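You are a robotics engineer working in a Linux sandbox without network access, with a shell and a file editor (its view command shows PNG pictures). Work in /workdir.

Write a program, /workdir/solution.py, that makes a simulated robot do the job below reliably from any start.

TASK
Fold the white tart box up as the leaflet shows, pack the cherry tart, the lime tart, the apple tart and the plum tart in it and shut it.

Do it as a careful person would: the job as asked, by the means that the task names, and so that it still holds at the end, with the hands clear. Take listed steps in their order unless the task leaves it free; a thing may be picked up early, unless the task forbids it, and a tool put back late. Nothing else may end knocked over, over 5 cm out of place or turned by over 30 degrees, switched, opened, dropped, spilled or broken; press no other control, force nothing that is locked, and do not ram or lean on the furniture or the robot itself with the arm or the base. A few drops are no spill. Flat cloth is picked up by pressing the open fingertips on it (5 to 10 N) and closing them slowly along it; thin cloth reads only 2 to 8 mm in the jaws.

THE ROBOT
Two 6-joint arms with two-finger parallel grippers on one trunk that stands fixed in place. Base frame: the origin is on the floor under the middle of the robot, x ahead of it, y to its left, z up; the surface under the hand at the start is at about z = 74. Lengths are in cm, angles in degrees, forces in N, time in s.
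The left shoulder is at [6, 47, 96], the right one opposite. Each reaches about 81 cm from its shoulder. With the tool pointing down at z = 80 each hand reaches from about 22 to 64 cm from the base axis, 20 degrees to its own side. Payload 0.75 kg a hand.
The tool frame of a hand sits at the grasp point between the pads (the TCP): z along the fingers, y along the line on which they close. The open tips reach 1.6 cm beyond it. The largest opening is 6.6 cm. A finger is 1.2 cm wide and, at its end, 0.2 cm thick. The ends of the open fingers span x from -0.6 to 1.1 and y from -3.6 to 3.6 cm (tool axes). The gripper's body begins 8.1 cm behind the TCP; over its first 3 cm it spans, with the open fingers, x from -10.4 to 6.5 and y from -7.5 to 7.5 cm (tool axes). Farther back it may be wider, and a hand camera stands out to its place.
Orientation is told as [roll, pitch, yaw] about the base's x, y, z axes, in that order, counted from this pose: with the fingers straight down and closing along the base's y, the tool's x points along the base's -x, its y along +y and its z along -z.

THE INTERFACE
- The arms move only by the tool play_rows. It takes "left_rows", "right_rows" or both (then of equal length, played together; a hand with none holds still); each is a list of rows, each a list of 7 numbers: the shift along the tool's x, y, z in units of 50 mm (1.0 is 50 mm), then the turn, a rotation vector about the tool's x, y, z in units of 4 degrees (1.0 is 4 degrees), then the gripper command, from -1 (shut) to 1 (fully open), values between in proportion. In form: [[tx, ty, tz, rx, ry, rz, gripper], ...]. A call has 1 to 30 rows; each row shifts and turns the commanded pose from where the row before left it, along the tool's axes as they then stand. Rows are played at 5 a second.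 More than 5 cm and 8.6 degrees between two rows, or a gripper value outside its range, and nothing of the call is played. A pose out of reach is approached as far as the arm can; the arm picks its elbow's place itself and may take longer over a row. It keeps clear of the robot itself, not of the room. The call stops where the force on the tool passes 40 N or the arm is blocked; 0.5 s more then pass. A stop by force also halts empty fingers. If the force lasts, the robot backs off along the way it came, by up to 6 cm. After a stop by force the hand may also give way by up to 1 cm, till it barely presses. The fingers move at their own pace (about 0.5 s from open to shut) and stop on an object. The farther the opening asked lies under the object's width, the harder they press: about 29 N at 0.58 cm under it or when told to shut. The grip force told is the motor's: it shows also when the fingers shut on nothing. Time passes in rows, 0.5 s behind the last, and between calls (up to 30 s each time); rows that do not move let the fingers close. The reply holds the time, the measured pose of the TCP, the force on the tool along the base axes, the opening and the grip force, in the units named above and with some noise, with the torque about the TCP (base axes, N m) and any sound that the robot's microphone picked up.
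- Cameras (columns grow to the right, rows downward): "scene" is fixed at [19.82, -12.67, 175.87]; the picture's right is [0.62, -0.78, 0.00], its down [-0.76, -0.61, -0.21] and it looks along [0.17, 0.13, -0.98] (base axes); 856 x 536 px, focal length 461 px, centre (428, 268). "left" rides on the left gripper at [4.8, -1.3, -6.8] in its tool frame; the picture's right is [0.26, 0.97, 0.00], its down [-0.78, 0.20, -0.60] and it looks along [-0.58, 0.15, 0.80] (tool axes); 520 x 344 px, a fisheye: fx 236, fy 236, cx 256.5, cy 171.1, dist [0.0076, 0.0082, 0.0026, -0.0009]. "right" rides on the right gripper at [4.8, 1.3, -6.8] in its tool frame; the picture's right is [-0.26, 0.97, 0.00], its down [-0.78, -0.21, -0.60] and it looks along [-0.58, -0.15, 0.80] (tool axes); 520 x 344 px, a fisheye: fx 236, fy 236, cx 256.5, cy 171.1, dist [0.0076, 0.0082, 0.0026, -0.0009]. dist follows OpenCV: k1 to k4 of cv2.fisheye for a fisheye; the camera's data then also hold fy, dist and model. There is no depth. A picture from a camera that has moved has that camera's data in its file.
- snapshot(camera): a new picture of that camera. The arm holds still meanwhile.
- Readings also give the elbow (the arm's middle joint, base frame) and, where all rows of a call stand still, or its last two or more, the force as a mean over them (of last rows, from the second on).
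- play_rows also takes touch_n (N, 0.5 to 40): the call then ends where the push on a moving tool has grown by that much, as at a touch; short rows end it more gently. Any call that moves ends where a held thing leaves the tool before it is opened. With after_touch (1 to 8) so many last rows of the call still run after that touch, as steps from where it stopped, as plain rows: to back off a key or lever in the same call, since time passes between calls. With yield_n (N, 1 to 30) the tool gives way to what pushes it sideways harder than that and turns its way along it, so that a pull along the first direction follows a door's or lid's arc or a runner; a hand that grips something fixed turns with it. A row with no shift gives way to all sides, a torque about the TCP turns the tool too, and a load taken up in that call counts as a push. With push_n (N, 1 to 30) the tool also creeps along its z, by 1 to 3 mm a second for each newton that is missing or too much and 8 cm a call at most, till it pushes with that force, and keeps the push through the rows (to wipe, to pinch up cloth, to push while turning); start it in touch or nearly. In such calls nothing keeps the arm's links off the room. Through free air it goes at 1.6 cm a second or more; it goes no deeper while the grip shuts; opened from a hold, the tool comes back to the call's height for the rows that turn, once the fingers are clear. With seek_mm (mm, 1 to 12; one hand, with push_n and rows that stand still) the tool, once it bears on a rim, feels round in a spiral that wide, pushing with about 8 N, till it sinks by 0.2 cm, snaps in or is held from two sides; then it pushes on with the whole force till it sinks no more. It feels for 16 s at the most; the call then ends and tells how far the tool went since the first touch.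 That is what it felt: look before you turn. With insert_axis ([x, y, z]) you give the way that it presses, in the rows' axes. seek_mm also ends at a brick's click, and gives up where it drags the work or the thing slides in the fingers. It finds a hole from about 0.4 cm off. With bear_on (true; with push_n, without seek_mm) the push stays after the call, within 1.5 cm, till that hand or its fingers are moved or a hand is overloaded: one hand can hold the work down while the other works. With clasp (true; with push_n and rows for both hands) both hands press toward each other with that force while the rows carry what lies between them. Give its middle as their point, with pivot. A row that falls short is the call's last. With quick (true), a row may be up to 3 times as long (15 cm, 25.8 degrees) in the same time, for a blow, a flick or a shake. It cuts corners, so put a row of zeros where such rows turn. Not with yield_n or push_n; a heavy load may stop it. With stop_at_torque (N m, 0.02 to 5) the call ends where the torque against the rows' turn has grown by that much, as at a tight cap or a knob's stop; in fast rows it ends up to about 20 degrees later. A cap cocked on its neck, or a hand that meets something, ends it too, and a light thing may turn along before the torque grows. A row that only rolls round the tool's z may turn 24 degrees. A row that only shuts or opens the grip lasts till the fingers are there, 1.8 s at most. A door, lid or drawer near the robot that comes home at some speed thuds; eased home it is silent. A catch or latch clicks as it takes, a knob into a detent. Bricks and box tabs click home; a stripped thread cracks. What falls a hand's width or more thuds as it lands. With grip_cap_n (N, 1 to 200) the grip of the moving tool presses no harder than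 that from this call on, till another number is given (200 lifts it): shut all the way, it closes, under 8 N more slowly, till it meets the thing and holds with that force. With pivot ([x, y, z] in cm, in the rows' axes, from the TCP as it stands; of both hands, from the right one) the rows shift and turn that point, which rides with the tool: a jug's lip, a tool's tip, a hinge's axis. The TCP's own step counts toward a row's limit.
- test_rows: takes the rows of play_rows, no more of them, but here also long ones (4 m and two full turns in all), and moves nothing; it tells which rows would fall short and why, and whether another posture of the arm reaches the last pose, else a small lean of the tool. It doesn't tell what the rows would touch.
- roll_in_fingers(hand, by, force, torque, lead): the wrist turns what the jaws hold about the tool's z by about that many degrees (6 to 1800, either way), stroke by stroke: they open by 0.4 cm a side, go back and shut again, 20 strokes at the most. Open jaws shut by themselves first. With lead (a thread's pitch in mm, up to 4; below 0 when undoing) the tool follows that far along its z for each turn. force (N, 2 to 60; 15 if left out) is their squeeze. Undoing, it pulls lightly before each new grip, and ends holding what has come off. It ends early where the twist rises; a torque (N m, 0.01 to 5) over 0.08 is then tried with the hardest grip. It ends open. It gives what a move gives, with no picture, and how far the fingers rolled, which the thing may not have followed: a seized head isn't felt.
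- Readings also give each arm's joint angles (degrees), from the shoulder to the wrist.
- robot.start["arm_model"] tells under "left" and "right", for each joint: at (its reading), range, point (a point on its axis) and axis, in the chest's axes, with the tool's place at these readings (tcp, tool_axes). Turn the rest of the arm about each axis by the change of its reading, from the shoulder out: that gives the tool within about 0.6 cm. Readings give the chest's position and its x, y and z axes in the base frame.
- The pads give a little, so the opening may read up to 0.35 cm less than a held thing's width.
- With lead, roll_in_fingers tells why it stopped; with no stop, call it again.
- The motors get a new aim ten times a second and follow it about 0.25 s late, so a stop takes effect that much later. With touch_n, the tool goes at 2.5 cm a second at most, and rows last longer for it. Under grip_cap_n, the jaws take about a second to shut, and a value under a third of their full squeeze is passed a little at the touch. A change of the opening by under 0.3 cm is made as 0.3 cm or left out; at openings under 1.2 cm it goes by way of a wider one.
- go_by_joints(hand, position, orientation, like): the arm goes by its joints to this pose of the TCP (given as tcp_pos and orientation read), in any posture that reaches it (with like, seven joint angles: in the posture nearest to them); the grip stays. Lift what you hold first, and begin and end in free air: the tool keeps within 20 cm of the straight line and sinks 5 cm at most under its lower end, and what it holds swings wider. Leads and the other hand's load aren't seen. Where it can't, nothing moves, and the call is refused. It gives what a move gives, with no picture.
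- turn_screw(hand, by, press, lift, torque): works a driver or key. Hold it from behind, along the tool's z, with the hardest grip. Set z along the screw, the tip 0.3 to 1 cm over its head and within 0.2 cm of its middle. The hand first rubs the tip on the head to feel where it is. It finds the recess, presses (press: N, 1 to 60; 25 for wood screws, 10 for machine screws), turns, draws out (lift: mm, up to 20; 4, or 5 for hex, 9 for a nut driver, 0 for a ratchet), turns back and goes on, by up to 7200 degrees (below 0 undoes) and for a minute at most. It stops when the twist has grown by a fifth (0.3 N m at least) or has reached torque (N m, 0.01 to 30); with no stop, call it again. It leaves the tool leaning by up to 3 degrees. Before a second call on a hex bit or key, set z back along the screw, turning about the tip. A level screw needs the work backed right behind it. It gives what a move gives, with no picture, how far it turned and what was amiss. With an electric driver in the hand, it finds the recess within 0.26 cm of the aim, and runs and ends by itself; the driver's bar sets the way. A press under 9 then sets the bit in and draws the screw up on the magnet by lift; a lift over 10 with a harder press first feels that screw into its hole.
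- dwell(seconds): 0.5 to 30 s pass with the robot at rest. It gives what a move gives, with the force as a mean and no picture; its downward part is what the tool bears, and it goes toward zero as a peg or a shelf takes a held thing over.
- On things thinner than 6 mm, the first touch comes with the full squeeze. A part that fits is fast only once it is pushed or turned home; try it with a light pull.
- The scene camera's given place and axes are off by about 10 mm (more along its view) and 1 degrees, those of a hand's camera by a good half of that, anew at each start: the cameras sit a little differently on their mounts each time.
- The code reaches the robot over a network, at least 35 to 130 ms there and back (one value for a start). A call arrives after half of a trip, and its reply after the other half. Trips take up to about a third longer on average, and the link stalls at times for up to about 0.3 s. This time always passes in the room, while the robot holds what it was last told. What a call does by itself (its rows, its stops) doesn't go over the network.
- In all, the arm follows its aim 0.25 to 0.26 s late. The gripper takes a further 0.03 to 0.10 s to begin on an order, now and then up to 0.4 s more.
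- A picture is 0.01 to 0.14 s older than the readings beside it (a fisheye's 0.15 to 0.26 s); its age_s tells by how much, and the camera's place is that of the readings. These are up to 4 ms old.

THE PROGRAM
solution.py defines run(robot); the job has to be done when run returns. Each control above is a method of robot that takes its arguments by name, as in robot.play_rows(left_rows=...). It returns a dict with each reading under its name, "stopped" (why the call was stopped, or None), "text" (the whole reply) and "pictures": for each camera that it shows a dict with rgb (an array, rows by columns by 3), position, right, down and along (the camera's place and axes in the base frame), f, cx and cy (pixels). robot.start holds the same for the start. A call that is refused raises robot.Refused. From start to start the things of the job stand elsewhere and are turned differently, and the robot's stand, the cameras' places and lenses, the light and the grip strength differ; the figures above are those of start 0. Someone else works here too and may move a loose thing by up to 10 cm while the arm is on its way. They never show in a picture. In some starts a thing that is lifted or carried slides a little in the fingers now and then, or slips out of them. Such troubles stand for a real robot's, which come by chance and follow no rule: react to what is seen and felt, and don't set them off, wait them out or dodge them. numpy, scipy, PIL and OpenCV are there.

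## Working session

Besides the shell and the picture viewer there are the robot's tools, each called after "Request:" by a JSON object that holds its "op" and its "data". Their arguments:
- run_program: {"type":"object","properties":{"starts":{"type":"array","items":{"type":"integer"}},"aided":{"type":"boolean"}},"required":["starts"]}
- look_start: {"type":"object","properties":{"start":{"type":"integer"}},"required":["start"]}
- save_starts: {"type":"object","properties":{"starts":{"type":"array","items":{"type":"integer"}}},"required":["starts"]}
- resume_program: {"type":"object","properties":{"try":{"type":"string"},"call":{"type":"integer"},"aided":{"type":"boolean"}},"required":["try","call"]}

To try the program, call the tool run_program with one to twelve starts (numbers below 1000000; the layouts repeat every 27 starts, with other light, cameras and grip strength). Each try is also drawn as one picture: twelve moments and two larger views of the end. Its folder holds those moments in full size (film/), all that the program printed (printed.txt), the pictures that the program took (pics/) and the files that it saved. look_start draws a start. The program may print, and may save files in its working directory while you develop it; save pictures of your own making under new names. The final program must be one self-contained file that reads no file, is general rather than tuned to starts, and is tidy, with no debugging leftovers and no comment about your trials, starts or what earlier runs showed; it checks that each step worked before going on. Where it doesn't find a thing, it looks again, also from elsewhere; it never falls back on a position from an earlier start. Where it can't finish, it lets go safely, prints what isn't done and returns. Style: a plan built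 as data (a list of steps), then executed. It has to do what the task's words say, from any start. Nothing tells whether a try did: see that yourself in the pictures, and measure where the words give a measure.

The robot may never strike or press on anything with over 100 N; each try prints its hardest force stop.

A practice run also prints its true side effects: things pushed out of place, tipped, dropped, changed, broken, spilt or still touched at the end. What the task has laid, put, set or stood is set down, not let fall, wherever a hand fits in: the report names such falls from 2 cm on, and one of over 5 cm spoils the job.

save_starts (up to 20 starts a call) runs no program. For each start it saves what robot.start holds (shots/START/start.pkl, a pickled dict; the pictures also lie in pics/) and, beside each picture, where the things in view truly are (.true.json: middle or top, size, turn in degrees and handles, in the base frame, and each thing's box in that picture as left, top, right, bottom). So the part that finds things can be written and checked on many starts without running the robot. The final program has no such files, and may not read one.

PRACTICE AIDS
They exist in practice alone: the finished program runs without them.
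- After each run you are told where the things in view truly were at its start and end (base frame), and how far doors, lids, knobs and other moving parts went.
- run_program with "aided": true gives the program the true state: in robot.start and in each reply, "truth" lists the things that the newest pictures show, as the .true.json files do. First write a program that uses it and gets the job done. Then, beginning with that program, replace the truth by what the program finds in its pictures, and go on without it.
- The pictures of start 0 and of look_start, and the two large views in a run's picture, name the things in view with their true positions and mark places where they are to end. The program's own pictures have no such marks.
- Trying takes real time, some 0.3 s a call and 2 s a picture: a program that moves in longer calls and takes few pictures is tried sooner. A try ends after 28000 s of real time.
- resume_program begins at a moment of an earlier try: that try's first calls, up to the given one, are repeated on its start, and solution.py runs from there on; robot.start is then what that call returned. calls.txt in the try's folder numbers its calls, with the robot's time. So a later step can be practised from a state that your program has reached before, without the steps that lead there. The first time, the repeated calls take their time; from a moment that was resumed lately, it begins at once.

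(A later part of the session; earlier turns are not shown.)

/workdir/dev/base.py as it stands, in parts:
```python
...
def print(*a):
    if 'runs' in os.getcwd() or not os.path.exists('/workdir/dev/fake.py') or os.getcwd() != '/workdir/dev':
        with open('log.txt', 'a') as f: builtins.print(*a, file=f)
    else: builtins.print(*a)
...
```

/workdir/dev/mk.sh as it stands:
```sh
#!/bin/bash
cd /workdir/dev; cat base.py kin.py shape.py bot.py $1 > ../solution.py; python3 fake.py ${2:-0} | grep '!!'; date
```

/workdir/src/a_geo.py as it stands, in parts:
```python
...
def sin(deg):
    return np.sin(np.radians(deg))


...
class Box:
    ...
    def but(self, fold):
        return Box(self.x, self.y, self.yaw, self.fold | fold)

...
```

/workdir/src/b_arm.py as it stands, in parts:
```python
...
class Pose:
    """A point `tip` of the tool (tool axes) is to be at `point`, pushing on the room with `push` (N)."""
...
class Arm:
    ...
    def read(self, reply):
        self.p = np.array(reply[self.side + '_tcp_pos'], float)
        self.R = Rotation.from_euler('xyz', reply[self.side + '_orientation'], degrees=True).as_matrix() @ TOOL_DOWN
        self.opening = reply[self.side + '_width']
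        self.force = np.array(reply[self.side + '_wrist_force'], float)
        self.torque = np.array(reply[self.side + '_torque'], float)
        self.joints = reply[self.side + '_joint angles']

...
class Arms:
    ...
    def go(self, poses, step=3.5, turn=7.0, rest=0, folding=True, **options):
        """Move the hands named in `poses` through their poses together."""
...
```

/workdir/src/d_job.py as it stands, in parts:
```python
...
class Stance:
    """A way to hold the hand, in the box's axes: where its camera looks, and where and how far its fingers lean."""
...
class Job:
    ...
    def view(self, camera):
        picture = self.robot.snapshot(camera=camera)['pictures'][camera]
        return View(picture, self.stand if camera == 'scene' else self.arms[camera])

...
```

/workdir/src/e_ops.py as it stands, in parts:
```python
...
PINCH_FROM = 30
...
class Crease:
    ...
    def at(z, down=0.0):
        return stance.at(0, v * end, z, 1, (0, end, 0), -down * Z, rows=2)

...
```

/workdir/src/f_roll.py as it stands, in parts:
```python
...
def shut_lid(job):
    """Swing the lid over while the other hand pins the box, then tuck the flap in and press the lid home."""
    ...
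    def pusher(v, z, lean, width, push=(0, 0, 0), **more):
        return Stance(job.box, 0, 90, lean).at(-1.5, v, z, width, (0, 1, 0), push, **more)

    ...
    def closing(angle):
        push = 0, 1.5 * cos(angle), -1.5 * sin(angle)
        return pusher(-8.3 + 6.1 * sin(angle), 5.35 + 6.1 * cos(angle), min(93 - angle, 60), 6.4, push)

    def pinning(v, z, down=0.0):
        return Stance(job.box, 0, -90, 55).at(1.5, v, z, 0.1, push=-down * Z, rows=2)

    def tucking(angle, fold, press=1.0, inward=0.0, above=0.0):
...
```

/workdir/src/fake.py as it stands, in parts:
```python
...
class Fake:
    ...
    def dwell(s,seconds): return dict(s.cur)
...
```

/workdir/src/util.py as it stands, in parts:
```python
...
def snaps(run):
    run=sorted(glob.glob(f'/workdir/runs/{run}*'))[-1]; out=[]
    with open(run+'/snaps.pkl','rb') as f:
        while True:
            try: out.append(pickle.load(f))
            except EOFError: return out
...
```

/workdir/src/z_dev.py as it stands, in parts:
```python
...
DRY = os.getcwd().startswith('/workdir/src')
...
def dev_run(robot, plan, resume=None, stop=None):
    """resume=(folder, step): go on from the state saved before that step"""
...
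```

```bash
cd /workdir/src; cat e_ops.py f_roll.py
```

```text
from d_job import *  # dev


# ---------------------------------------------------------------- folding a panel that lies on the table

SPRING_KEEP, SPRING_BACK = 0.565, 13.0    # a crease keeps this share of what it is folded beyond so many degrees
PINCH_FROM = 30
HARD = 20
STROKES = 10
LENGTH = {'side': 5.15, 'wing': 4.43, 'flap': 4.2, 'inner': 5.0}


def fold_for(rest):
    """How far a crease has to be folded to come to rest at this angle."""
    return rest / SPRING_KEEP + SPRING_BACK


class Crease:
    """Poses of a hand whose jaws close across a crease, with the inner finger on the panel that stays down."""

    def __init__(self, box, name, station, finger, lean=0):
        _, at, way, _ = PANELS[name]
        self.out = box.R @ [*way, 0]
        self.axis = np.cross(self.out, Z)
        self.origin = box.point(*np.where(way, at, station))
        self.level = tool(sin(lean) * self.axis - cos(lean) * Z, -finger * self.out)
        self.finger = finger

    def pose(self, inside, z, tilt, width, press=0.0, inward=0.0, command=None, share=0.0, rows=1):
        """The inner fingertip is `inside` the crease at height z, and the outer one is raised by `tilt` degrees."""
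        R = rot(self.axis, tilt) @ self.level
        tip = fingertip(self.level, self.finger, width)
        point = self.origin - inside * self.out + z * Z
        across = np.array([0, -self.finger * width * share, 0])
        return Pose(point + R @ across, R, tip + across, width if command is None else command,
                    -press * Z - inward * self.out, rows)


def stroke_moves(crease, length, angle, wanted, tilt):
    """One stroke that folds a panel from where it rests toward the angle wanted: a list of (poses, options).

    The inner finger pins the box down. The outer one takes the panel's edge along as the hand tips over,
    and, once the panel stands high enough not to slip off, draws it in.
    """
    span = length * cos(angle) + CARD / 2 * sin(angle)
    inside = min(WIDE - 0.6 - span, length + 0.2)
    height = length * sin(angle)
    level, press, under = -2.0, 14, 0.8

    def width(tilt):
        return inside * cos(tilt) + np.sqrt(max(length ** 2 - (height + inside * sin(tilt)) ** 2, 0))

    def reached(tilt):
        return 90 + tilt + np.degrees(np.arcsin(min(inside * cos(tilt) / length, 1)))

    pinch = angle > PINCH_FROM
    start = [crease.pose(inside, height + 4, level, WIDE), crease.pose(inside, CARD + 0.4, level, WIDE, rows=2),
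             crease.pose(inside, CARD, level, WIDE, press, share=0.12, rows=3)]
    turn = [crease.pose(inside, CARD, level, inside + span, press, command=inside + span - under, share=0.12, rows=5)]
    turn += [crease.pose(inside, CARD, t, width(t), press, 2, width(t) - under) for t in tilt * np.array([0.22, 0.6, 1])]
    closed, draw = width(tilt), []
    if pinch:
        folded = min(wanted, reached(tilt))
        closed = min((inside * sin(folded) + CARD) / sin(folded - tilt), closed - under)
        draw = [crease.pose(inside, CARD, tilt, w, force, 2)
                for w, force in np.linspace((width(tilt) - under, 10), (closed, max(10, HARD * (folded > 135))), 6)]
        draw += [crease.pose(inside, CARD, tilt, closed, max(10, HARD * (folded > 135)), 2, closed - 0.4, rows=10 if folded > 135 else 2)]
    back = [crease.pose(inside, CARD, tilt, w, 5) for w in np.linspace(closed, WIDE, int((WIDE - closed) / 0.6) + 3)]
    back += [crease.pose(inside, 3, tilt * 0.7, WIDE), crease.pose(inside, 8, tilt * 0.3, WIDE), crease.pose(9, 11, 0, WIDE)]
    back += back[-1:] * 2
    return [(start, {}), (turn, {'grip_cap_n': 9 if pinch else 12}), (draw, {'grip_cap_n': 30}), (back, {})]


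def crease_panel(job, name, rest, peak, end, station):
    """Fold a panel up from the table, stroke by stroke, until it stays at the angle `rest`."""
    side, length = job.hand(end), LENGTH[name.strip('+-')]

    standing = [other for other in CREASES if name not in carried_by(other)
                and sum(job.box.fold[crease] for crease in carried_by(other)) > 20]

    def merit(finger, lean=0, tilt=40, insides=(1, 4)):
        crease = Crease(job.box, name, station, finger, lean)
        least = 1.5
        for pose in [crease.pose(insides[0], CARD, 0, WIDE), crease.pose(insides[0], CARD, tilt, 5),
                     crease.pose(insides[1], CARD, tilt, 1.5)]:
            middles, radii = hand_spheres(pose.p, pose.R, pose.width)
            room = (job.box.distance(middles, standing) - radii).min() + 0.7 if standing else np.inf
            least = min(least, ease(side, pose.p, pose.R), room)
        facing_box = np.sign(crease.level[:, 0] @ (crease.origin - job.box.point(0, -5)))
        return least + 0.3 * facing_box - abs(lean) / 20 + tilt / 12

    finger, angle = max((1, -1), key=merit), job.box.fold[name]
    ears = [other for other in CREASES if PANELS[other][0] == name and 'ear' in other]
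    job.park(OTHER[side])
    job.travel(**{side: Crease(job.box, name, station, finger).pose(9, 11, 0, WIDE)})
    for strokes_left in range(STROKES, -1, -1):
        job.look(SIGN, [sweep(name, 0, 108, 3)] + [sweep(ear, -40, 9, 8) for ear in ears if angle > PINCH_FROM])
        peak += 3 * (angle > PINCH_FROM + 25)
        angle = job.box.fold[name]
        if angle > rest:
            return
        if not strokes_left:
            raise Failed(f'the {name} would not fold')
        inside = min(WIDE - 0.6 - length * cos(angle), length)
        choices = [(lean, tilt) for lean in (-18, -9, 0, 9, 18) for tilt in (32, 36, 40, 44)] if angle > PINCH_FROM else [
            (0, tilt) for tilt in ((44,) if name == 'inner' else (32, 36, 40, 44))]
        lean, tilt = max(choices, key=lambda choice: merit(finger, *choice, (inside, inside)))
        log('   stroke', finger, lean, tilt)  # log
        for poses, options in stroke_moves(Crease(job.box, name, station, finger, lean), length, angle, peak, tilt):
            if poses:
                job.arms.go({side: poses}, **options)
            if poses and options.get('grip_cap_n') == 30: job.view(OTHER[side])  # log


# ---------------------------------------------------------------- moving and holding the box

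def drag_box(job, x, y):
    """Slide the blank under the fingertips to where both hands reach all of it."""
    yaw = 180 * round(job.box.yaw / 180)
    spots, press, friction = {1: 11, -1: -19}, 8, 0.45
    for slack in (1, 1, 1.5, 2.5):
        box = job.box
        if np.hypot(box.x - x, box.y - y) < slack and abs(box.yaw - yaw) < 3 * slack:
            return

        def pressing(end, share, z, down=0.0, along=0.0):
            share *= 1.07
            moved = Box(box.x + share * (x - box.x), box.y + share * (y - box.y), box.yaw + share * (yaw - box.yaw))
            spot = -3, spots[end]
            way = moved.R.T @ unit(Box(x, y, yaw).point(*spot) - box.point(*spot))
            return Stance(moved, -90 * end).at(*spot, z, 3, push=along * way - down * Z, rows=2)

        job.travel(**{job.hand(end): pressing(end, 0, 2) for end in spots})
        job.arms.go({job.hand(end): [pressing(end, 0, CARD + 0.3), pressing(end, 0, CARD, press)]
                     + [pressing(end, share, CARD, press, friction * press) for share in np.linspace(0, 1, 6)]
                     + [pressing(end, 1, CARD, press, friction * press), pressing(end, 1, CARD, press),
                        pressing(end, 1, CARD + 0.5), pressing(end, 1, 11)] for end in spots}, rest=2)
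        job.box = Box(x, y, yaw, box.fold)
        job.look(SIGN)
    raise Failed('the blank would not slide into reach')


def hold(job, end, v=5.0, lean=25, press=13):
    """Pin the box's floor down with the hand from that end."""
    stance, side = Stance(job.box, 0, -90 * end, lean), job.hand(end)

    def at(z, down=0.0):
        return stance.at(0, v * end, z, 1, (0, end, 0), -down * Z, rows=2)

    job.travel(**{side: at(2)})
    job.arms.go({side: [at(CARD + 0.3), at(CARD, press)]})


def fold_ear(job, end, sign):
    """Sweep an ear round with one fingertip, low down, and pinch it onto its side wall so that it stays in."""
    name = f"{'front' if end > 0 else 'back'} ear{'+' if sign > 0 else '-'}"
    side = job.hand(end)
    mirror = np.array([sign, end, 1])
    wall = 8.15 + 5 * cos(job.box.fold['side' + name[-1]])

    def finger(u, v, z, lean, width=WIDE, push=(0, 0, 0), **more):
        stance = Stance(job.box, 90 * end, -90 * end, lean)
        return stance.at(*mirror * [u, v, z], width, (-sign, 0, 0), mirror * push, **more)

    bent = max(-job.box.fold[name], 0)
    start = wall + 2.4 + 5.9 * sin(bent), 7.8 + 4.5 * cos(bent)
    job.travel(**{side: finger(*start, 8, 40, 0.6)})
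    job.arms.go({side: [finger(*start, 1.4, 40, 0.6), finger(8.2, 12.3, 1.4, 40, 1.5), finger(5.3, 11.0, 1.9, 40),
                        finger(4.2, 9.3, 2.3, 33), finger(4.0, 7.2, 2.3, 25, 6, (0, -1, 0)),
                        finger(4.6, 5.0, 2.2, 20, 5.2, (0, -1, 0))]}, step=1.5)
    job.view(job.hand(-end))  # log
    job.arms.go({side: [finger(5.5, 3.9, 2.0, 18, 4.1), finger(6.4, 3.4, 1.8, 18, 3), finger(7.2, 3.2, 1.8, 18, 2),
                        finger(7.8, 3.2, 1.8, 18, 1.2), finger(7.8, 3.2, 1.8, 18, 1.2, command=0.3, rows=3)]}, grip_cap_n=16)
    job.view(job.hand(-end))  # log
    job.arms.go({side: [finger(6.4, 3.2, 1.8, 18, 2.1, rows=2), finger(4.8, 3.6, 2.2, 18, 3.6, rows=2), finger(3.6, 5, 2.8, 18, 4.7, rows=2),
                        finger(1.8, 6, 3.3, 18, 6.4, rows=3), finger(1.8, 6, 3.3, 18, 6.4), finger(2.2, 6.5, 5, 18), finger(2.5, 7, 10, 10)]}, step=2, rest=2)


def fold_ears(job, end):
    """Turn in both ears at one end of the box."""
    names = {sign: f"{'front' if end > 0 else 'back'} ear{'+' if sign > 0 else '-'}" for sign in (1, -1)}
    for _ in range(3):
        job.survey([sweep(name, -48, 116, 4) for name in names.values()])
        todo = [sign for sign, name in names.items() if job.box.fold[name] < 60]
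        if not todo:
            return
        job.park(job.hand(end))
        hold(job, -end)
        for sign in todo:
            fold_ear(job, end, sign)
    raise Failed('the ears would not stay in')
from e_ops import *  # dev


# ---------------------------------------------------------------- the front wall

LATCHED = {'front': 90, 'rim': 90, 'inner': 90}


def roll_front(job):
    """Push the front wall up, roll the inner wall down over the ears, and press its tabs home with the other hand."""
    side, other = job.hand(1), job.hand(-1)
    station = 3.0

    def inner_finger(v, z, lean, width, push=(0, 0, 0), **more):
        return Stance(job.box, 0, -90, lean).at(station, v, z, width, (0, -1, 0), push, **more)

    def lifting(angle, width, force=2.5, radius=8.7):
        return inner_finger(8.15 + radius * cos(angle), 0.15 + radius * sin(angle), 45, width,
                            (0, -force * sin(angle), force * cos(angle)))

    def rolling(v, z, lean, push, outside=8.45):
        return inner_finger(v, z, lean, (outside - v) / cos(lean), push)

    job.park(side)
    hold(job, -1, 5.5, 30)
    job.travel(**{side: inner_finger(21, 6, 45, 0.1)})
    job.arms.go({side: [inner_finger(21, 1.0, 45, 0.1), inner_finger(17.6, 0.9, 45, 0.1), lifting(12, 0.1), lifting(25, 0.1)]}, step=1.2, grip_cap_n=200)
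    job.view(other)  # log
    job.arms.go({side: [lifting(40, 2), lifting(55, 4), lifting(70, 5), lifting(85, 5), lifting(100, 5)]}, step=1.2)
    job.view(other)  # log
    job.arms.go({side: [rolling(5.2, 8.1, 43, (0, -2, -3), 8.9), rolling(4.4, 6.8, 35, (0, -1, -4), 8.6), rolling(4.1, 5.4, 22, (0, 0, -4), 8.5)]}, step=1)
    job.view(other)  # log
    job.arms.go({side: [rolling(4.4, 3.6, 10, (0, 1, -4)), rolling(5.2, 2.5, 3, (0, 1, -5)), rolling(6, 2, 0, (0, 0, -5))]}, step=0.7)
    job.view(other)  # log
    for _ in range(5):
        job.arms.go({side: [inner_finger(7.3, 1.3, 0, 1.0, (0, 0, -6), command=0, rows=8)]})
        job.view(other)  # log
        if job.arms[side].opening < 1.1:
            break
        width = job.arms[side].opening + 0.6
        job.arms.go({side: [inner_finger(8.3 - width, 2, 0, width, rows=3)]})
    else:
        raise Failed('the inner wall would not go down over the ears')

    presser = Stance(job.box, 120, 30, 35)
    job.arms.go({side: [inner_finger(7.3, 1.5, 0, 1.0, (0, 0, -2), command=0.9, rows=3)],
                 other: [raised(Pose(*job.arms[other].want, (0, 0, 0)), TABLE + 8), presser.at(-5, -5, 9, 0),
                         presser.at(-6.5, 3, 9, 0), presser.at(-5.5, 7.6, 8, 0)]}, rest=2)
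    clicks = job.arms.clicks
    for force in (10, 18, 24, 29):
        job.arms.go({other: [presser.at(-5.5, 7.6, 5.6, 0, push=-force * Z, rows=4)]}, step=1, rest=1)
        job.view(other)  # log
        if job.arms.clicks >= clicks + 2:
            break
    job.arms.go({other: [presser.at(-5.5, 7.6, 5.8, 0, rows=2), presser.at(-6, 6, 9, 0), presser.at(-5, -4, 12, 0)],
                 side: [inner_finger(6.5, 1.8, 0, 2.7, rows=5), inner_finger(6.5, 9, 0, 2.7)]}, step=2, rest=2)
    job.box = job.box.but(LATCHED)


# ---------------------------------------------------------------- the lid

def shut_lid(job):
    """Swing the lid over while the other hand pins the box, then tuck the flap in and press the lid home."""
    front, back = job.hand(1), job.hand(-1)
    flap = job.box.fold['flap']

    def pusher(v, z, lean, width, push=(0, 0, 0), **more):
        return Stance(job.box, 0, 90, lean).at(-1.5, v, z, width, (0, 1, 0), push, **more)

    def lifting(radius, angle, along=0.0, inward=0.0, lean=45, width=0.1):
        push = 0, along * sin(angle) + inward * cos(angle), along * cos(angle) - inward * sin(angle)
        return pusher(-8.15 - radius * cos(angle), 0.15 + radius * sin(angle), lean, width, push)

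    def closing(angle):
        push = 0, 1.5 * cos(angle), -1.5 * sin(angle)
        return pusher(-8.3 + 6.1 * sin(angle), 5.35 + 6.1 * cos(angle), min(93 - angle, 60), 6.4, push)

    def pinning(v, z, down=0.0):
        return Stance(job.box, 0, -90, 55).at(1.5, v, z, 0.1, push=-down * Z, rows=2)

    def tucking(angle, fold, press=1.0, inward=0.0, above=0.0):
        def on_lid(s, out):
            return np.array([-8.15 + s * sin(angle) - out * cos(angle), 5.25 + s * cos(angle) + out * sin(angle) + above])
        upper = on_lid(np.interp(fold, (70, 110), (14.3, 13.5)), CARD / 2)
        lower = on_lid(15.25 + 2.3 * cos(fold) + CARD / 2 * sin(fold), CARD / 2 * cos(fold) - 2.3 * sin(fold))
        across = lower - upper
        lean = np.degrees(np.arctan2(-across[1], across[0]))
        return Stance(job.box, 0, -90, lean).at(1.5, *lower, np.linalg.norm(across), (0, 1, 0), (0, -inward, -press))

    def on_wing(angle, width, out=0.0):
        radius, depth = 14.6, 1.7 + out
        return Stance(job.box, 90, 90, 44 - angle).at(-7.65, -8.15 - radius * cos(angle) + depth * sin(angle),
                                                      0.15 + radius * sin(angle) + depth * cos(angle), width)

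    job.travel(**{front: pinning(6.8, 8), back: on_wing(0, 3, 5)})
    job.arms.go({front: [pinning(6.8, 5.6), pinning(6.8, 5.2, 14)], back: [on_wing(0, 3)]}, step=2, rest=1)
    job.arms.go({back: [on_wing(0, 0)] * 5 + [on_wing(angle, 0) for angle in range(5, 71, 5)]}, grip_cap_n=14)
    job.view(front)  # log
    job.arms.go({back: [on_wing(angle, 0) for angle in range(63, 27, -7)] + [on_wing(28, 2.5)] * 3 + [on_wing(28, 2.5, 4)]})
    job.view(front)  # log
    job.box = job.box.but({'back': 22})
    job.travel(**{back: lifting(24, 16)})
    job.arms.go({back: [lifting(22.5, 3.5), lifting(17.3, 4.5)] + [lifting(17.3, angle, 1) for angle in (15, 27, 39)]
                 + [lifting(17, 52, 1.5, 0, 48, 3), lifting(15, 65, 2, 0, 52, 6.4), lifting(13, 78, 2, 0, 56, 6.4)]
                 + [closing(angle) for angle in (0, 15, 30)]}, step=1.5)
    job.view(front)  # log
    job.arms.go({back: [closing(angle) for angle in (38, 46)]}, step=1)
    job.view(front)  # log
    job.arms.go({back: [closing(angle) for angle in (54, 61)]}, step=1)
    job.view(front)  # log
    job.arms.go({front: [pinning(6.8, 5.9), pinning(12, 7.5), pinning(13, 13), tucking(66, flap, 0, above=4.5)]}, step=2, rest=2)
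    job.view(front)  # log
    job.arms.go({front: [tucking(66, flap, 0, above=1), tucking(68, flap)]}, step=1)
    job.view(back)  # log
    job.arms.go({front: [tucking(68, (flap + 110) / 2), tucking(69, 110)]}, step=0.5)
    job.view(back)  # log
    job.arms.go({front: [tucking(73, 110), tucking(78.5, 106)]}, step=0.5)
    job.view(back)  # log

    def pressing(z, down=0.0):
        return Stance(job.box, 0, -90, 28).at(1.5, 5.2, z, 6.4, (0, -1, 0), -down * Z, rows=3)

    job.arms.go({front: [pressing(8.0, 1), pressing(5.4, 3), pressing(5.3, 8)]}, step=1)
    job.view(back)  # log
    job.arms.go({front: [pressing(5.6), pressing(12)], back: [pusher(-4, 12, 32, 6.4)]}, step=2, rest=2)
    job.view(back)  # log
    job.box = job.box.but({'back': 90, 'lid': 90, 'flap': 90})
```

```bash
cd /workdir/src; cat z_dev.py x3.py x10.py mk.sh lg.py sn.py; ls /workdir /workdir/src; ls /workdir/runs 2>/dev/null | tail
```

```text
# ================================================================ dev harness
import os, pickle, builtins, time, json
np.set_printoptions(precision=2, suppress=True, linewidth=220)
DRY = os.getcwd().startswith('/workdir/src')
def log(*a):
    if DRY: builtins.print(*a)
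    else:
        with open('log.txt', 'a') as f: builtins.print(*a, file=f)
def start_no():
    try: return int(os.getcwd().split('start')[-1])
    except Exception: return int(os.environ.get('START', 0))
NAMES = {'front':'front wall','rim':'wall top','inner':'inner wall','back':'back wall','lid':'lid','flap':'lid flap',
 'side+':'left side','side-':'right side','wing+':'left lid wing','wing-':'right lid wing',
 'front ear+':'left front ear','front ear-':'right front ear','back ear+':'left back ear','back ear-':'right back ear'}
class Spy:
    """logs every call"""
    def __init__(s, robot, n=0):
        s.r = robot; s.start = robot.start; s.n = n; s.Refused = getattr(robot, 'Refused', Exception); s.last = s.moved = robot.start; s.truth = {}; s.frame = None
        s.note(robot.start)
    def note(s, r):
        s.seen = {t['name']: t for t in r.get('truth') or []}; s.truth.update(s.seen)
    def play_rows(s, **k):
        r = s.r.play_rows(**k); s.n += 1; s.last = s.moved = r
        extra = [l for l in r['text'].split('\n') if not l.startswith(('clock', 'left_', 'right_', 'chest', 'left joints', 'right joints', 'stops so'))]
        if extra: log('   !!', extra)
        return r
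    def snapshot(s, camera):
        r = s.r.snapshot(camera=camera); s.n += 1; s.note(r)
        if s.seen:
            b = s.seen.get('white tart box')
            log(f'   [{s.n}] {camera} TRUTH', b and (b['centre'], b['yaw'] % 360 - 180, b['tilt']),
                {k: s.seen['white tart box ' + v]['now'] for k, v in NAMES.items() if abs(s.seen.get('white tart box ' + v, {'now': 0})['now']) > .9})
        if not DRY:
            with open('snaps.pkl', 'ab') as f: pickle.dump((s.n, camera, {k: v for k, v in (s.moved | r).items() if k not in ('text', 'arm_model')}), f)
        return r
    def __getattr__(s, name):
        def call(**k):
            r = getattr(s.r, name)(**k); s.n += 1; s.last = r; return r
        return call
def cheat(job):
    T = job.robot.truth
    job.box = job.box.but({k: T['white tart box ' + v]['now'] for k, v in NAMES.items() if 'white tart box ' + v in T})
_go = Arms.go
def spy_go(self, poses, step=3.5, turn=7.0, rest=0, **options):
    spy = self.robot
    ways = {h: self[h].route(poses[h], step, turn) if h in poses else [(*self[h].want, self[h].width, 0, 0)] for h in SHOULDER}
    n = max(map(len, ways.values()))
    g = min((hand_gap(*(w[min(i, len(w) - 1)][:3] for w in ways.values())), i) for i in range(n))
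    if g[0] < 2.3: log('   !!GAP', spy.n + 1, np.round(g, 1))
    for h in poses:
        e = min((ease(h, *w[:2]), i) for i, w in enumerate(ways[h]))
        if e[0] < 0: log('   !!EASE', spy.n + 1, h, np.round(e, 1), joints_for(h, *ways[h][e[1]][:2]))
        f = min((lambda P, r: (P[6:, 2] - r[6:]).min() - 74)(*hand_spheres(*w[:3])) for w in ways[h])
        if f < .5: log('   !!FLOOR', spy.n + 1, h, round(f, 1))
    ok = None
    try: _go(self, poses, step, turn, rest, **options)
    except Stopped as e: ok = e
    box = spy.frame() if spy.frame else Box(0, 0, 0); B, c = box.R, box.point(0, 0)
    for h in poses:
        a = self[h]; tip = poses[h][-1].tip; p, R = a.true_pose(); w = poses[h][-1]
        f = lambda p, R: B.T @ (p + R @ tip - c)
        log(f"[{spy.n}] t={spy.last['clock']:.0f} {h[0]} want {f(w.p, w.R)} off {f(p, R) - f(w.p, w.R)} r {(B.T @ np.degrees(logm(R @ w.R.T))).round(1)} F {(B.T @ a.force).round(0)} T {(B.T @ a.torque)} w {a.opening} gf {spy.last[h + '_finger_force']}")
    if ok: raise ok
Arms.go = spy_go
class Pick(pickle.Pickler):
    def persistent_id(self, obj): return obj.__name__ if isinstance(obj, type) and obj.__module__ == __name__ else None
class Unpick(pickle.Unpickler):
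    def persistent_load(self, name): return globals()[name]
def dev_run(robot, plan, resume=None, stop=None):
    """resume=(folder, step): go on from the state saved before that step"""
    first = 0
    if resume:
        first = resume[1]; n, job = Unpick(open(f'/workdir/runs/{resume[0]}/state{first}.pkl', 'rb')).load()
        spy = Spy(robot, n); job.robot = job.arms.robot = spy; job.arms.__dict__.setdefault('clicks', 0)
    else:
        spy = Spy(robot); job = Job(spy)
    spy.frame = lambda: job.box or Box(0, 0, 0)
    def save(k):
        job.robot = job.arms.robot = None
        with open('/tmp/state.pkl' if DRY else f'state{k}.pkl', 'wb') as f: Pick(f).dump((spy.n, job))
        job.robot = job.arms.robot = spy
    for k, (step, *args) in list(enumerate(plan))[first:stop]:
        save(k); log(f'STEP {k} after call {spy.n} t={spy.last["clock"]:.0f}', step.__name__, args)
        try: attempt(job, step, *args)
        except Failed as e: log('FAILED', e); builtins.print('FAILED', e); return
    save(k + 1); log(f'STEP {k + 1} after call {spy.n} t={spy.last["clock"]:.0f}')
def park(job, end): job.park(job.hand(end))
def peek(job): cheat(job); job.survey(); job.view('scene')
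PLAN = [(find_box,), (drag_box, 39, 4), (crease_panel, 'inner', 22, 90, 1, 0), (drag_box, 39, 4), (crease_panel, 'side+', 80, 147, 1, 5), (drag_box, 39, 4), (crease_panel, 'side-', 80, 147, 1, 5),
        (drag_box, 39, 4), (fold_ears, 1), (fold_ears, -1), (roll_front,), (peek,), (crease_panel, 'flap', 62, 122, -1, 0), (crease_panel, 'wing+', 88, 160, -1, -21), (crease_panel, 'wing-', 88, 160, -1, -21), (peek,)]
_attempt = attempt
def attempt(job, step, *a): (step(job, *a) if step is roll_front else _attempt(job, step, *a))
def run(robot): dev_run(robot, PLAN)
def wait(job):
    for k in range(2): job.robot.dwell(seconds=10); job.view('scene')
PLAN = [(park, 1)] * 12 + [(peek,), (crease_panel, 'flap', 62, 122, -1, 0), (crease_panel, 'wing+', 88, 160, -1, -21), (crease_panel, 'wing-', 88, 160, -1, -21), (peek,), (shut_lid,), (wait,)]
_attempt = attempt
def attempt(job, step, *a): (step(job, *a) if step in (roll_front, shut_lid) else _attempt(job, step, *a))
def run(robot): dev_run(robot, PLAN, resume=('050_start19', 17))
#!/bin/bash
# mk.sh EXP START : library + harness + experiment -> solution.py, then a dry run
cd /workdir/src; cat [a-y]_*.py z_dev.py $1 | grep -v '# dev$' > ../solution.py; [ -n "$2" ] && python3 fake.py $2 | grep -e '!!' -e Error; date
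# lg.py RUN from to [moves] : short log
import sys,re,glob
L=open(sorted(glob.glob(f'/workdir/runs/{sys.argv[1]}*'))[-1]+'/log.txt').read().split('\n'); a,b=int(sys.argv[2]),int(sys.argv[3]); mv=len(sys.argv)>4
step=-1; last=None; T={}
for l in L:
    if l.startswith('STEP'): step=int(l.split()[1])
    if not a<=step<=b: continue
    if l.startswith('[') and not mv: continue
    if 'TRUTH' in l:
        h,t=l.split('TRUTH'); i=t.index('{'); d={k:v for k,v in eval(t[i:]).items() if abs(v)>2 or abs(T.get(k,0))>2}; ch={k:v for k,v in d.items() if abs(v-T.get(k,0))>0.9}; T.update(ch)
        if not ch and t[:i]==last: continue
        last=t[:i]; l=h+t[:i]+str(ch)
    if 'SEE' in l:
        i,j=l.index('{'),l.index('}')+1; d=eval(l[i:j]); l=l[:i]+str({k:d.get(k,0) for k in set(d)|set(T) if abs(d.get(k,0)-T.get(k,0))>3})+l[j:]
    l=re.sub(r' T \[.*?\]','',l); l=re.sub(r' +',' ',l).replace('want ','').replace("'",'').replace('[ ','[').replace(' ]',']').replace('. ',' ').replace('.]',']')
    print(l[:170])
# sn.py RUN cols width n n n ... : montage of the snapshots with these call numbers
import sys
from util import *
runs=sys.argv[1].split(','); ims=[]; lab=[]
for run in runs:
    S={n:(c,r) for n,c,r in snaps(run)}
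    for n in map(int,sys.argv[4:]):
        if n in S: c,r=S[n]; ims.append(r['pictures'][c]['rgb']); lab.append(f'{run[-2:]}:{n} {c}')
montage(ims,int(sys.argv[2]),int(sys.argv[3]),labels=lab)
/workdir:
dev
pics
runs
shots
solution.py
src
start0

/workdir/src:
a_geo.py
b_arm.py
c_see.py
cal.pkl
d_job.py
e_ops.py
f_roll.py
fake.py
lg.py
mk.sh
old
sn.py
t10.py
t11.py
t12.py
t13.py
t14.py
t15.py
t16.py
t17.py
t5.py
t6.py
t7.py
t8.py
t9.py
util.py
x1.py
x10.py
x2.py
x3.py
x4.py
x5.py
x6.py
x7.py
x8.py
x9.py
z_dev.py
045_start19
046_start16
046_start9
047_start19
048_start19
049_start19
050_start19
051_start19
052_start19
053_start19
```

```bash
cd /workdir/src; python3 lg.py 053 17 19 1; python3 - <<'E'
from util import *
print([(n,c) for n,c,r in snaps('053_start19')])
E
cat util.py; ls ../runs/053_start19 ../runs/053_start19/film
```

```text
STEP 17 after call 308 t=560 shut_lid []
[309] t=564 l [1.95 8.11 8.92] off [0.01 -0.01 -0.13] r [0.2 0.2 -0.2] F [0 0 2] w 0.0 gf 23.2
[309] t=564 r [-7.65 -23.18 8.66] off [-0.55 -0.2 0.01] r [-0.2 -0.1 0] F [2 2 -2] w 3.0 gf 0.0
[310] t=565 l [1.5 6.8 5.2] off [-0.04 0.09 0.19] r [0.4 -0.8 -0.8] F [-4 1 20] w 0.0 gf 23.1
[310] t=565 r [-7.65 -22.75 1.85] off [-0.22 -0.22 -0.04] r [-0 -0.2 0.3] F [-3 -1 3] w 3.0 gf 0.1
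[311] t=571 r [-7.65 -11.55 14.45] off [-0.1 -0.08 0.23] r [0.5 0 -0] F [-3 -8 -1] w 0.21 gf 13.7
 [312] left ([40.4, 0.5, 74.5], -8.0, 3) {front: 90.5, rim: 92.5, inner: 87.0, lid: 12.5, flap: 86.0, side+: 89.6, side-: 89.6, wing-: 90.0, front ear-: 90.8, back ear-: 
[313] t=575 r [-7.65 -18.37 12.04] off [-0.31 -0.18 0.16] r [0.3 0 0] F [1 -1 -4] w 2.52 gf 0.0
 [314] left ([40.4, 0.4, 74.1], -8.0, 0) {front: 89.5, rim: 93.7, lid: -1.3, front ear-: 89.6}
[315] t=579 r [-1.5 -31.22 6.77] off [-0.43 -0.19 0.15] r [-0.1 0.7 -0.1] F [1 0 2] w 0.0 gf 26.5
[317] t=587 r [-1.5 -5.25 10.63] off [0.07 -0.32 -0.02] r [0 0.4 -0.3] F [-3 -5 4] w 6.39 gf 0.1
 [318] left ([40.5, 0.5, 74.2], -8.0, 0) {inner: 85.8, back: 90.6, lid: 26.3, wing+: 89.0, back ear+: 91.8}
[319] t=588 r [-1.5 -3.91 9.59] off [0.09 -0.26 -0.08] r [0.1 0.4 -0.5] F [1 -2 -3] w 6.39 gf 0.1
 [320] left ([40.5, 0.5, 74.1], -8.0, 0) {lid: 44.1}
[321] t=589 r [-1.5 -2.96 8.31] off [0.1 -0.28 0.14] r [0.1 0 -0.4] F [-3 -7 2] w 6.39 gf 0.0
 [322] left ([40.5, 0.5, 74.1], -8.0, 0) {lid: 58.2}
[323] t=593 l [1.5 6.99 13.99] off [-0.1 -0.08 0.05] r [-0.1 -0.3 -0.2] F [-7 4 0] w 2.91 gf 0.0
 [324] left ([40.4, 0.7, 74.1], -8.0, 0) {}
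[325] t=595 l [1.5 7.13 8.96] off [-0.02 0.11 0.11] r [0.2 -0.3 -0.1] F [1 -0 3] w 2.91 gf 0.5
 [326] right ([40.3, 0.6, 74.1], -8.0, 0) {lid: 67.5}
[327] t=597 l [1.5 6.28 8.42] off [0.16 0.31 -0] r [0.4 -0.4 0.3] F [1 0 3] w 2.61 gf 0.2
 [328] right ([40.3, 0.4, 74.1], -8.0, 0) {lid: 69.6, flap: 97.4}
[329] t=599 l [1.5 6.76 5.99] off [0.05 0.18 -0.1] r [0.3 -0.3 0.2] F [-0 -1 3] w 2.61 gf 0.7
 [330] right ([40.2, 0.4, 74.1], -8.0, 0) {lid: 79.7}
 !! [stopped in row 10 (left hand): the force on the tool passed its limit at 40 N (the readings are from after the stop); the commanded pose is now the measured one]
[331] t=602 l [1.5 5.2 5.3] off [0.49 -0.84 3.44] r [-2.3 -1.5 0.4] F [-1 2 4] w 6.42 gf 0.1
FAILED stopped in row 10 (left hand): the force on the tool passed its limit at 40 N (the readings are from after the stop); the commanded pose is now the measured one

[(312, 'left'), (314, 'left'), (318, 'left'), (320, 'left'), (322, 'left'), (324, 'left'), (326, 'right'), (328, 'right'), (330, 'right')]
import json, pickle, glob, os, time
import numpy as np
from PIL import Image
np.set_printoptions(precision=2, suppress=True, linewidth=200)
NAMES = {'front':'front wall','rim':'wall top','inner':'inner wall','back':'back wall','lid':'lid','flap':'lid flap',
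 'side+':'left side','side-':'right side','wing+':'left lid wing','wing-':'right lid wing',
 'front ear+':'left front ear','front ear-':'right front ear','back ear+':'left back ear','back ear-':'right back ear'}
def shot_truth(i):
    T={}
    for c in ['scene','left','right']:
        for t in json.load(open(f'/workdir/shots/{i}/pics/000_{c}.true.json'))['things']: T[t['name']]=t
    return T
def shot(i): return pickle.load(open(f'/workdir/shots/{i}/start.pkl','rb'))
def load_pic(path):
    p=json.load(open(path+'.json')); p['rgb']=np.array(Image.open(path+'.png').convert('RGB')); return p
def montage(ims, cols, w, out='/tmp/m.png', labels=None):
    from PIL import ImageDraw
    ims=[Image.fromarray(i) if isinstance(i,np.ndarray) else i for i in ims]
    ims=[i.resize((w,int(i.height*w/i.width)),Image.LANCZOS) for i in ims]
    h=max(i.height for i in ims); M=Image.new('RGB',(cols*w,-(-len(ims)//cols)*h))
    for k,i in enumerate(ims):
        if labels: ImageDraw.Draw(i).text((3,3),str(labels[k]),fill=(0,255,255))
        M.paste(i,((k%cols)*w,(k//cols)*h))
    M.save(out); print(M.size)
def overlay(view, box, scale=2):
    import cv2
    im=cv2.resize(view.rgb,None,fx=scale,fy=scale,interpolation=cv2.INTER_CUBIC).copy()
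    P,px,n,o=view.outline(box)
    if len(P):
        off,cl=view.find_edges(px,n,4)
        for p,c,d in zip(px,cl,off): cv2.circle(im,tuple(int(v) for v in ((p+.5)*scale-.5).round()),1,(0,200,0) if c and abs(d-view.own[6])<1.2 else (255,0,0),-1)
    return im
def snaps(run):
    run=sorted(glob.glob(f'/workdir/runs/{run}*'))[-1]; out=[]
    with open(run+'/snaps.pkl','rb') as f:
        while True:
            try: out.append(pickle.load(f))
            except EOFError: return out
def true_flat(T):
    """x,y,yaw from the parts' centres of a flat blank"""
    c=np.array(T['white tart box']['centre'][:2]); A=[];B=[]
    for n,uv in (('lid flap',(0,-30.7)),('lid',(0,-20.9)),('inner wall',(0,16.45)),('wall top',(0,13.6)),('front wall',(0,10.72)),('back wall',(0,-10.72)),('left side',(10.72,0)),('right side',(-10.72,0)),('',(0,0))):
        t=T.get(('white tart box '+n).strip())
        if t: A.append(uv); B.append(t['centre'][:2])
    A=np.array(A,float);B=np.array(B); a=A-A.mean(0); b=B-B.mean(0)
    th=np.arctan2((a[:,0]*b[:,1]-a[:,1]*b[:,0]).sum(),(a*b).sum()); R=np.array([[np.cos(th),-np.sin(th)],[np.sin(th),np.cos(th)]])
    return (*(B.mean(0)-R@A.mean(0)),np.degrees(th))
class _Un(pickle.Unpickler):
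    def persistent_load(self, name): return self.G[name]
def load_state(run,k,G):
    u=_Un(open(sorted(glob.glob(f'/workdir/runs/{run}*'))[-1]+f'/state{k}.pkl','rb')); u.G=G; return u.load()[1]
def truth_folds(r,old=None):
    T={t['name']:t for t in r.get('truth') or []}
    return (old or {})|{k:T['white tart box '+v]['now'] for k,v in NAMES.items() if 'white tart box '+v in T}
class Replay:
    """a robot that serves recorded snapshots"""
    def __init__(s,job,S): s.job,s.S=job,list(S); job.robot=s
    def snapshot(s,camera):
        n,c,r=s.S.pop(0); assert c==camera,(n,c,camera)
        for a in s.job.arms.arm.values(): a.read(r)
        return r
../runs/053_start19:
calls.txt
film
film.png
log.txt
pics
printed.txt
snaps.pkl
solution.py
state17.pkl

../runs/053_start19/film:
00_560s.png
01_560s.png
02_560s.png
03_560s.png
04_560s.png
05_560s.png
06_589s.png
07_589s.png
08_589s.png
09_589s.png
10_602s.png
11_602s.png
```

```bash
cd /workdir/src; python3 sn.py 053 3 600 322 324 326 328 330; cat ../runs/053_start19/printed.txt | tail -30
```

```text
(1800, 792)
FAILED stopped in row 10 (left hand): the force on the tool passed its limit at 40 N (the readings are from after the stop); the commanded pose is now the measured one
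```

View /tmp/m.png

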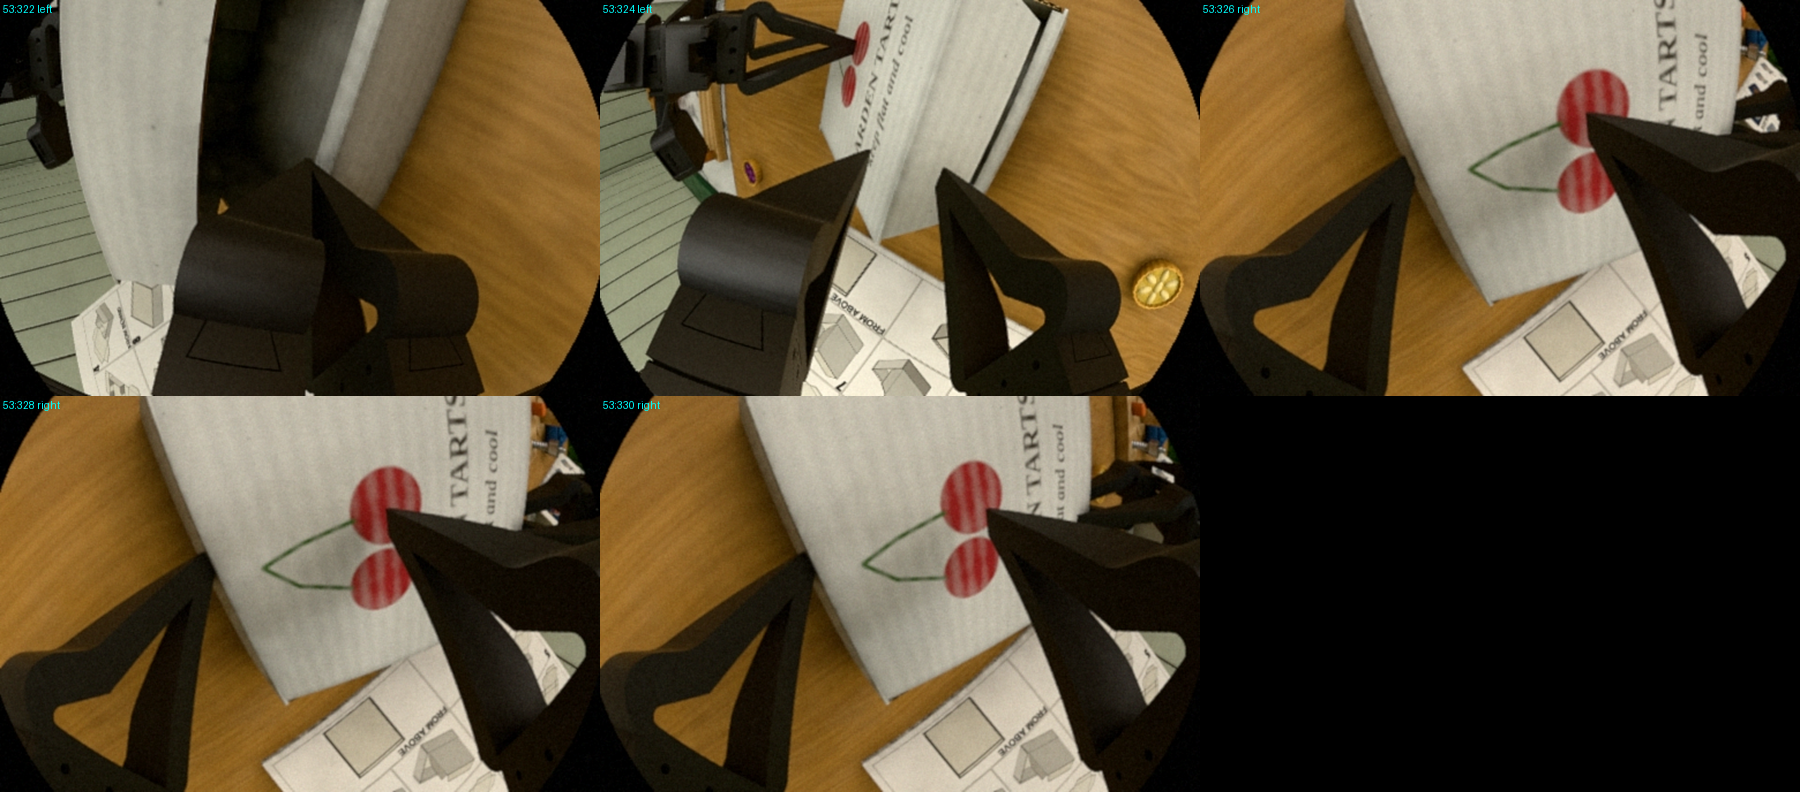

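View /workdir/runs/053_start19/film/10_602s.png

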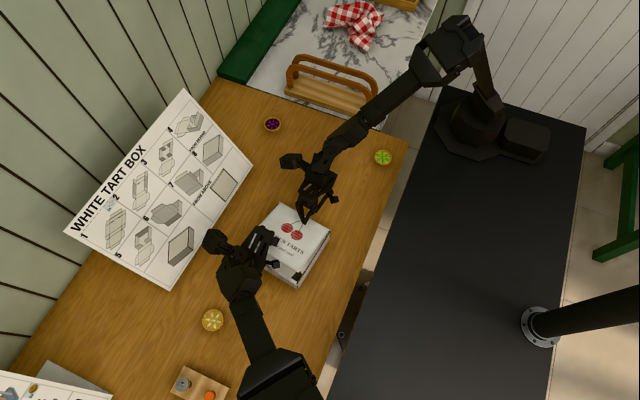

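```bash
cd /workdir/src; python3 - <<'E'
s=open('f_roll.py').read()
a=s.index("    job.arms.go({front: [pinning(6.8, 5.9), pinning(12, 7.5)")
s=s[:a]+'''    job.arms.go({front: [pinning(6.8, 5.9), pinning(12, 7.5), pinning(13, 13), tucking(66, flap, 0, above=4.5)]}, step=2, rest=2)
    job.view(front)  # log
    job.arms.go({front: [tucking(64, flap, 0, above=1), tucking(66, flap)]}, step=1)
    job.view(back)  # log
    job.arms.go({front: [tucking(66, fold) for fold in np.linspace(flap, TUCK, 5)[1:]] + [tucking(69, TUCK)]}, step=0.5)
    job.view(back)  # log
    job.arms.go({front: [tucking(73, TUCK), tucking(79, TUCK - 4)], back: [closing(66), closing(72)]}, step=0.5)
    job.view(back)  # log
    job.arms.go({back: [closing(79)]}, step=0.5)
    job.view(back)  # log
    tucked = tucking(79, TUCK - 4)
    job.arms.go({front: [Pose(tucked.p, tucked.R, (0, 0, 2)), Pose(tucked.p, tucked.R, (0, 0, 6))]}, step=1)
    job.view(front)  # log
    job.arms.go({back: [closing(85), closing(90), closing(90)]}, step=0.3)
    job.view(front)  # log

    def pressing(z, down=0.0):
        return Stance(job.box, 0, -90, 28).at(1.5, 6.0, z, 0.1, push=-down * Z, rows=3)

    job.arms.go({front: [pressing(9.5), pressing(6.5), pressing(5.4, 8)]}, step=1)
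    job.view(back)  # log
    job.arms.go({front: [pressing(5.6), pressing(12)], back: [pusher(-2.5, 6.5, 3, 6.4), pusher(-4, 12, 10, 6.4)]}, step=2, rest=2)
    job.view(back)  # log
    job.box = job.box.but({'back': 90, 'lid': 90, 'flap': 90})
'''
s=s.replace("def shut_lid(job):","TUCK = 116\n\n\ndef shut_lid(job):")
open('f_roll.py','w').write(s)
s=open('e_ops.py').read()
s=s.replace('''    pinch = angle > PINCH_FROM
    start =''','''    pinch = angle > PINCH_FROM and wanted > 130
    while not pinch and tilt > 5 and tilt + np.degrees(np.arcsin(min((height + inside * sin(tilt)) / length, 1))) > wanted:
        tilt -= 1
    start =''')
open('e_ops.py','w').write(s)
E
cat > x10.py <<'E'
def wait(job):
    for k in range(2): job.robot.dwell(seconds=10); job.view('scene')
PLAN = [(park, 1)] * 12 + [(peek,), (crease_panel, 'flap', 48, 100, -1, 0), (crease_panel, 'wing+', 88, 160, -1, -21), (crease_panel, 'wing-', 88, 160, -1, -21), (peek,), (shut_lid,), (wait,)]
_attempt = attempt
def attempt(job, step, *a): (step(job, *a) if step in (roll_front, shut_lid) else _attempt(job, step, *a))
def run(robot): dev_run(robot, PLAN, resume=('050_start19', 17) if DRY or robot.start['clock'] > 500 else ('049_start19', 12))
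E
./mk.sh x10.py 19
```

```text
!! sim time 45.99999999999999
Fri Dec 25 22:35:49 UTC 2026
```

Request:
{"op": "resume_program", "data": {"try": "050_start19", "call": 308, "aided": true}}

```text
start 19: the program ran to its end; ended at 631 s after 36 calls; force stops 0; side effects: tart box lid is still touched; picture: runs/054_start19/film.png
truly, at the start (base frame, cm): white tart box middle [46.2, 0.7, 74.1], turned 179.0 degrees; cherry tart middle [32.0, 30.9, 74.9], turned 63.0 degrees; white tart box inside top [46.2, 0.5, 74.3], turned 179.0 degrees; lime tart middle [30.0, -32.7, 74.9], turned 111.0 degrees; apple tart middle [50.0, 27.5, 74.9], turned 12.0 degrees; plum tart middle [62.6, -31.4, 74.9], turned 45.0 degrees; white tart box right back ear middle [35.3, -9.8, 74.1], turned to 0.0 degrees (shut 90.0, open 0.0); white tart box right front ear middle [35.7, 11.7, 74.1], turned to -0.0 degrees (shut 90.0, open 0.0); white tart box right lid wing middle [36.1, -20.4, 74.1], turned to 0.0 degrees (shut 90.0, open 0.0); white tart box back wall middle [46.0, -10.0, 74.1], turned to -0.0 degrees (shut 90.0, open 0.0); white tart box right side middle [35.5, 0.9, 74.1], turned to -0.0 degrees (shut 90.0, open 0.0); white tart box lid middle [45.7, -20.2, 74.1], turned to 0.0 degrees (shut 90.0, open 0.0); white tart box inner wall middle [46.6, 17.1, 74.1], turned to 0.0 degrees (shut 90.0, open 0.0); white tart box wall top middle [46.5, 14.3, 74.1], turned to -0.0 degrees (shut 90.0, open 0.0); white tart box front wall middle [46.4, 11.4, 74.1], turned to -0.0 degrees (shut 90.0, open 0.0); white tart box lid flap middle [45.5, -30.0, 74.1], turned to 0.0 degrees (shut 90.0, open 0.0)
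truly, at the end (base frame, cm): white tart box middle [40.1, 0.5, 74.1], turned 173.0 degrees; lime tart middle [26.7, -33.4, 74.9], turned 112.0 degrees; apple tart middle [50.0, 27.5, 74.9], turned 12.0 degrees; plum tart middle [62.6, -31.4, 74.9], turned 45.0 degrees; white tart box lid middle [39.6, -4.2, 84.9], turned to 56.8 degrees (shut 90.0, open 0.0); white tart box lid flap middle [40.4, 2.3, 89.5], turned to 86.7 degrees (shut 90.0, open 0.0); white tart box right lid wing middle [32.1, -1.6, 83.9], turned to 89.7 degrees (shut 90.0, open 0.0); white tart box wall top middle [41.1, 8.2, 79.2], turned to 93.2 degrees (shut 90.0, open 0.0); white tart box back wall middle [39.1, -8.4, 76.6], turned to 73.3 degrees (shut 90.0, open 0.0); white tart box inner wall middle [41.0, 7.9, 76.7], turned to 85.9 degrees (shut 90.0, open 0.0); white tart box front wall middle [41.1, 8.6, 76.7], turned to 89.5 degrees (shut 90.0, open 0.0); white tart box left side middle [48.2, -0.5, 76.7], turned to 89.7 degrees (shut 90.0, open 0.0); white tart box right side middle [32.0, 1.4, 76.7], turned to 89.8 degrees (shut 90.0, open 0.0); tart box leaflet middle [72.4, 4.2, 87.3], turned -93.0 degrees; press spindle middle [47.8, 42.0, 78.3], turned -90.0 degrees; drain bung middle [41.8, 42.0, 77.1], turned -90.0 degrees
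truly, parts that move: white tart box right back ear turns from 90 (shut) to 0 (open) degrees: 0 at the start, 0 to 93.3 on the way, 89 at the end; white tart box right front ear turns from 90 (shut) to 0 (open) degrees: -0 at the start, -0 to 90.8 on the way, 89.9 at the end; white tart box right lid wing turns from 90 (shut) to 0 (open) degrees: 0 at the start, 0 to 93 on the way, 89.7 at the end; white tart box back wall turns from 90 (shut) to 0 (open) degrees: -0 at the start, -0 to 90.6 on the way, 73.3 at the end; white tart box right side turns from 90 (shut) to 0 (open) degrees: -0 at the start, -0 to 89.8 on the way, 89.8 at the end; white tart box lid turns from 90 (shut) to 0 (open) degrees: 0 at the start, -1.2 to 92.1 on the way, 56.8 at the end; white tart box inner wall turns from 90 (shut) to 0 (open) degrees: 0 at the start, 0 to 88 on the way, 85.9 at the end; white tart box wall top turns from 90 (shut) to 0 (open) degrees: -0 at the start, -0 to 94.7 on the way, 93.2 at the end
```

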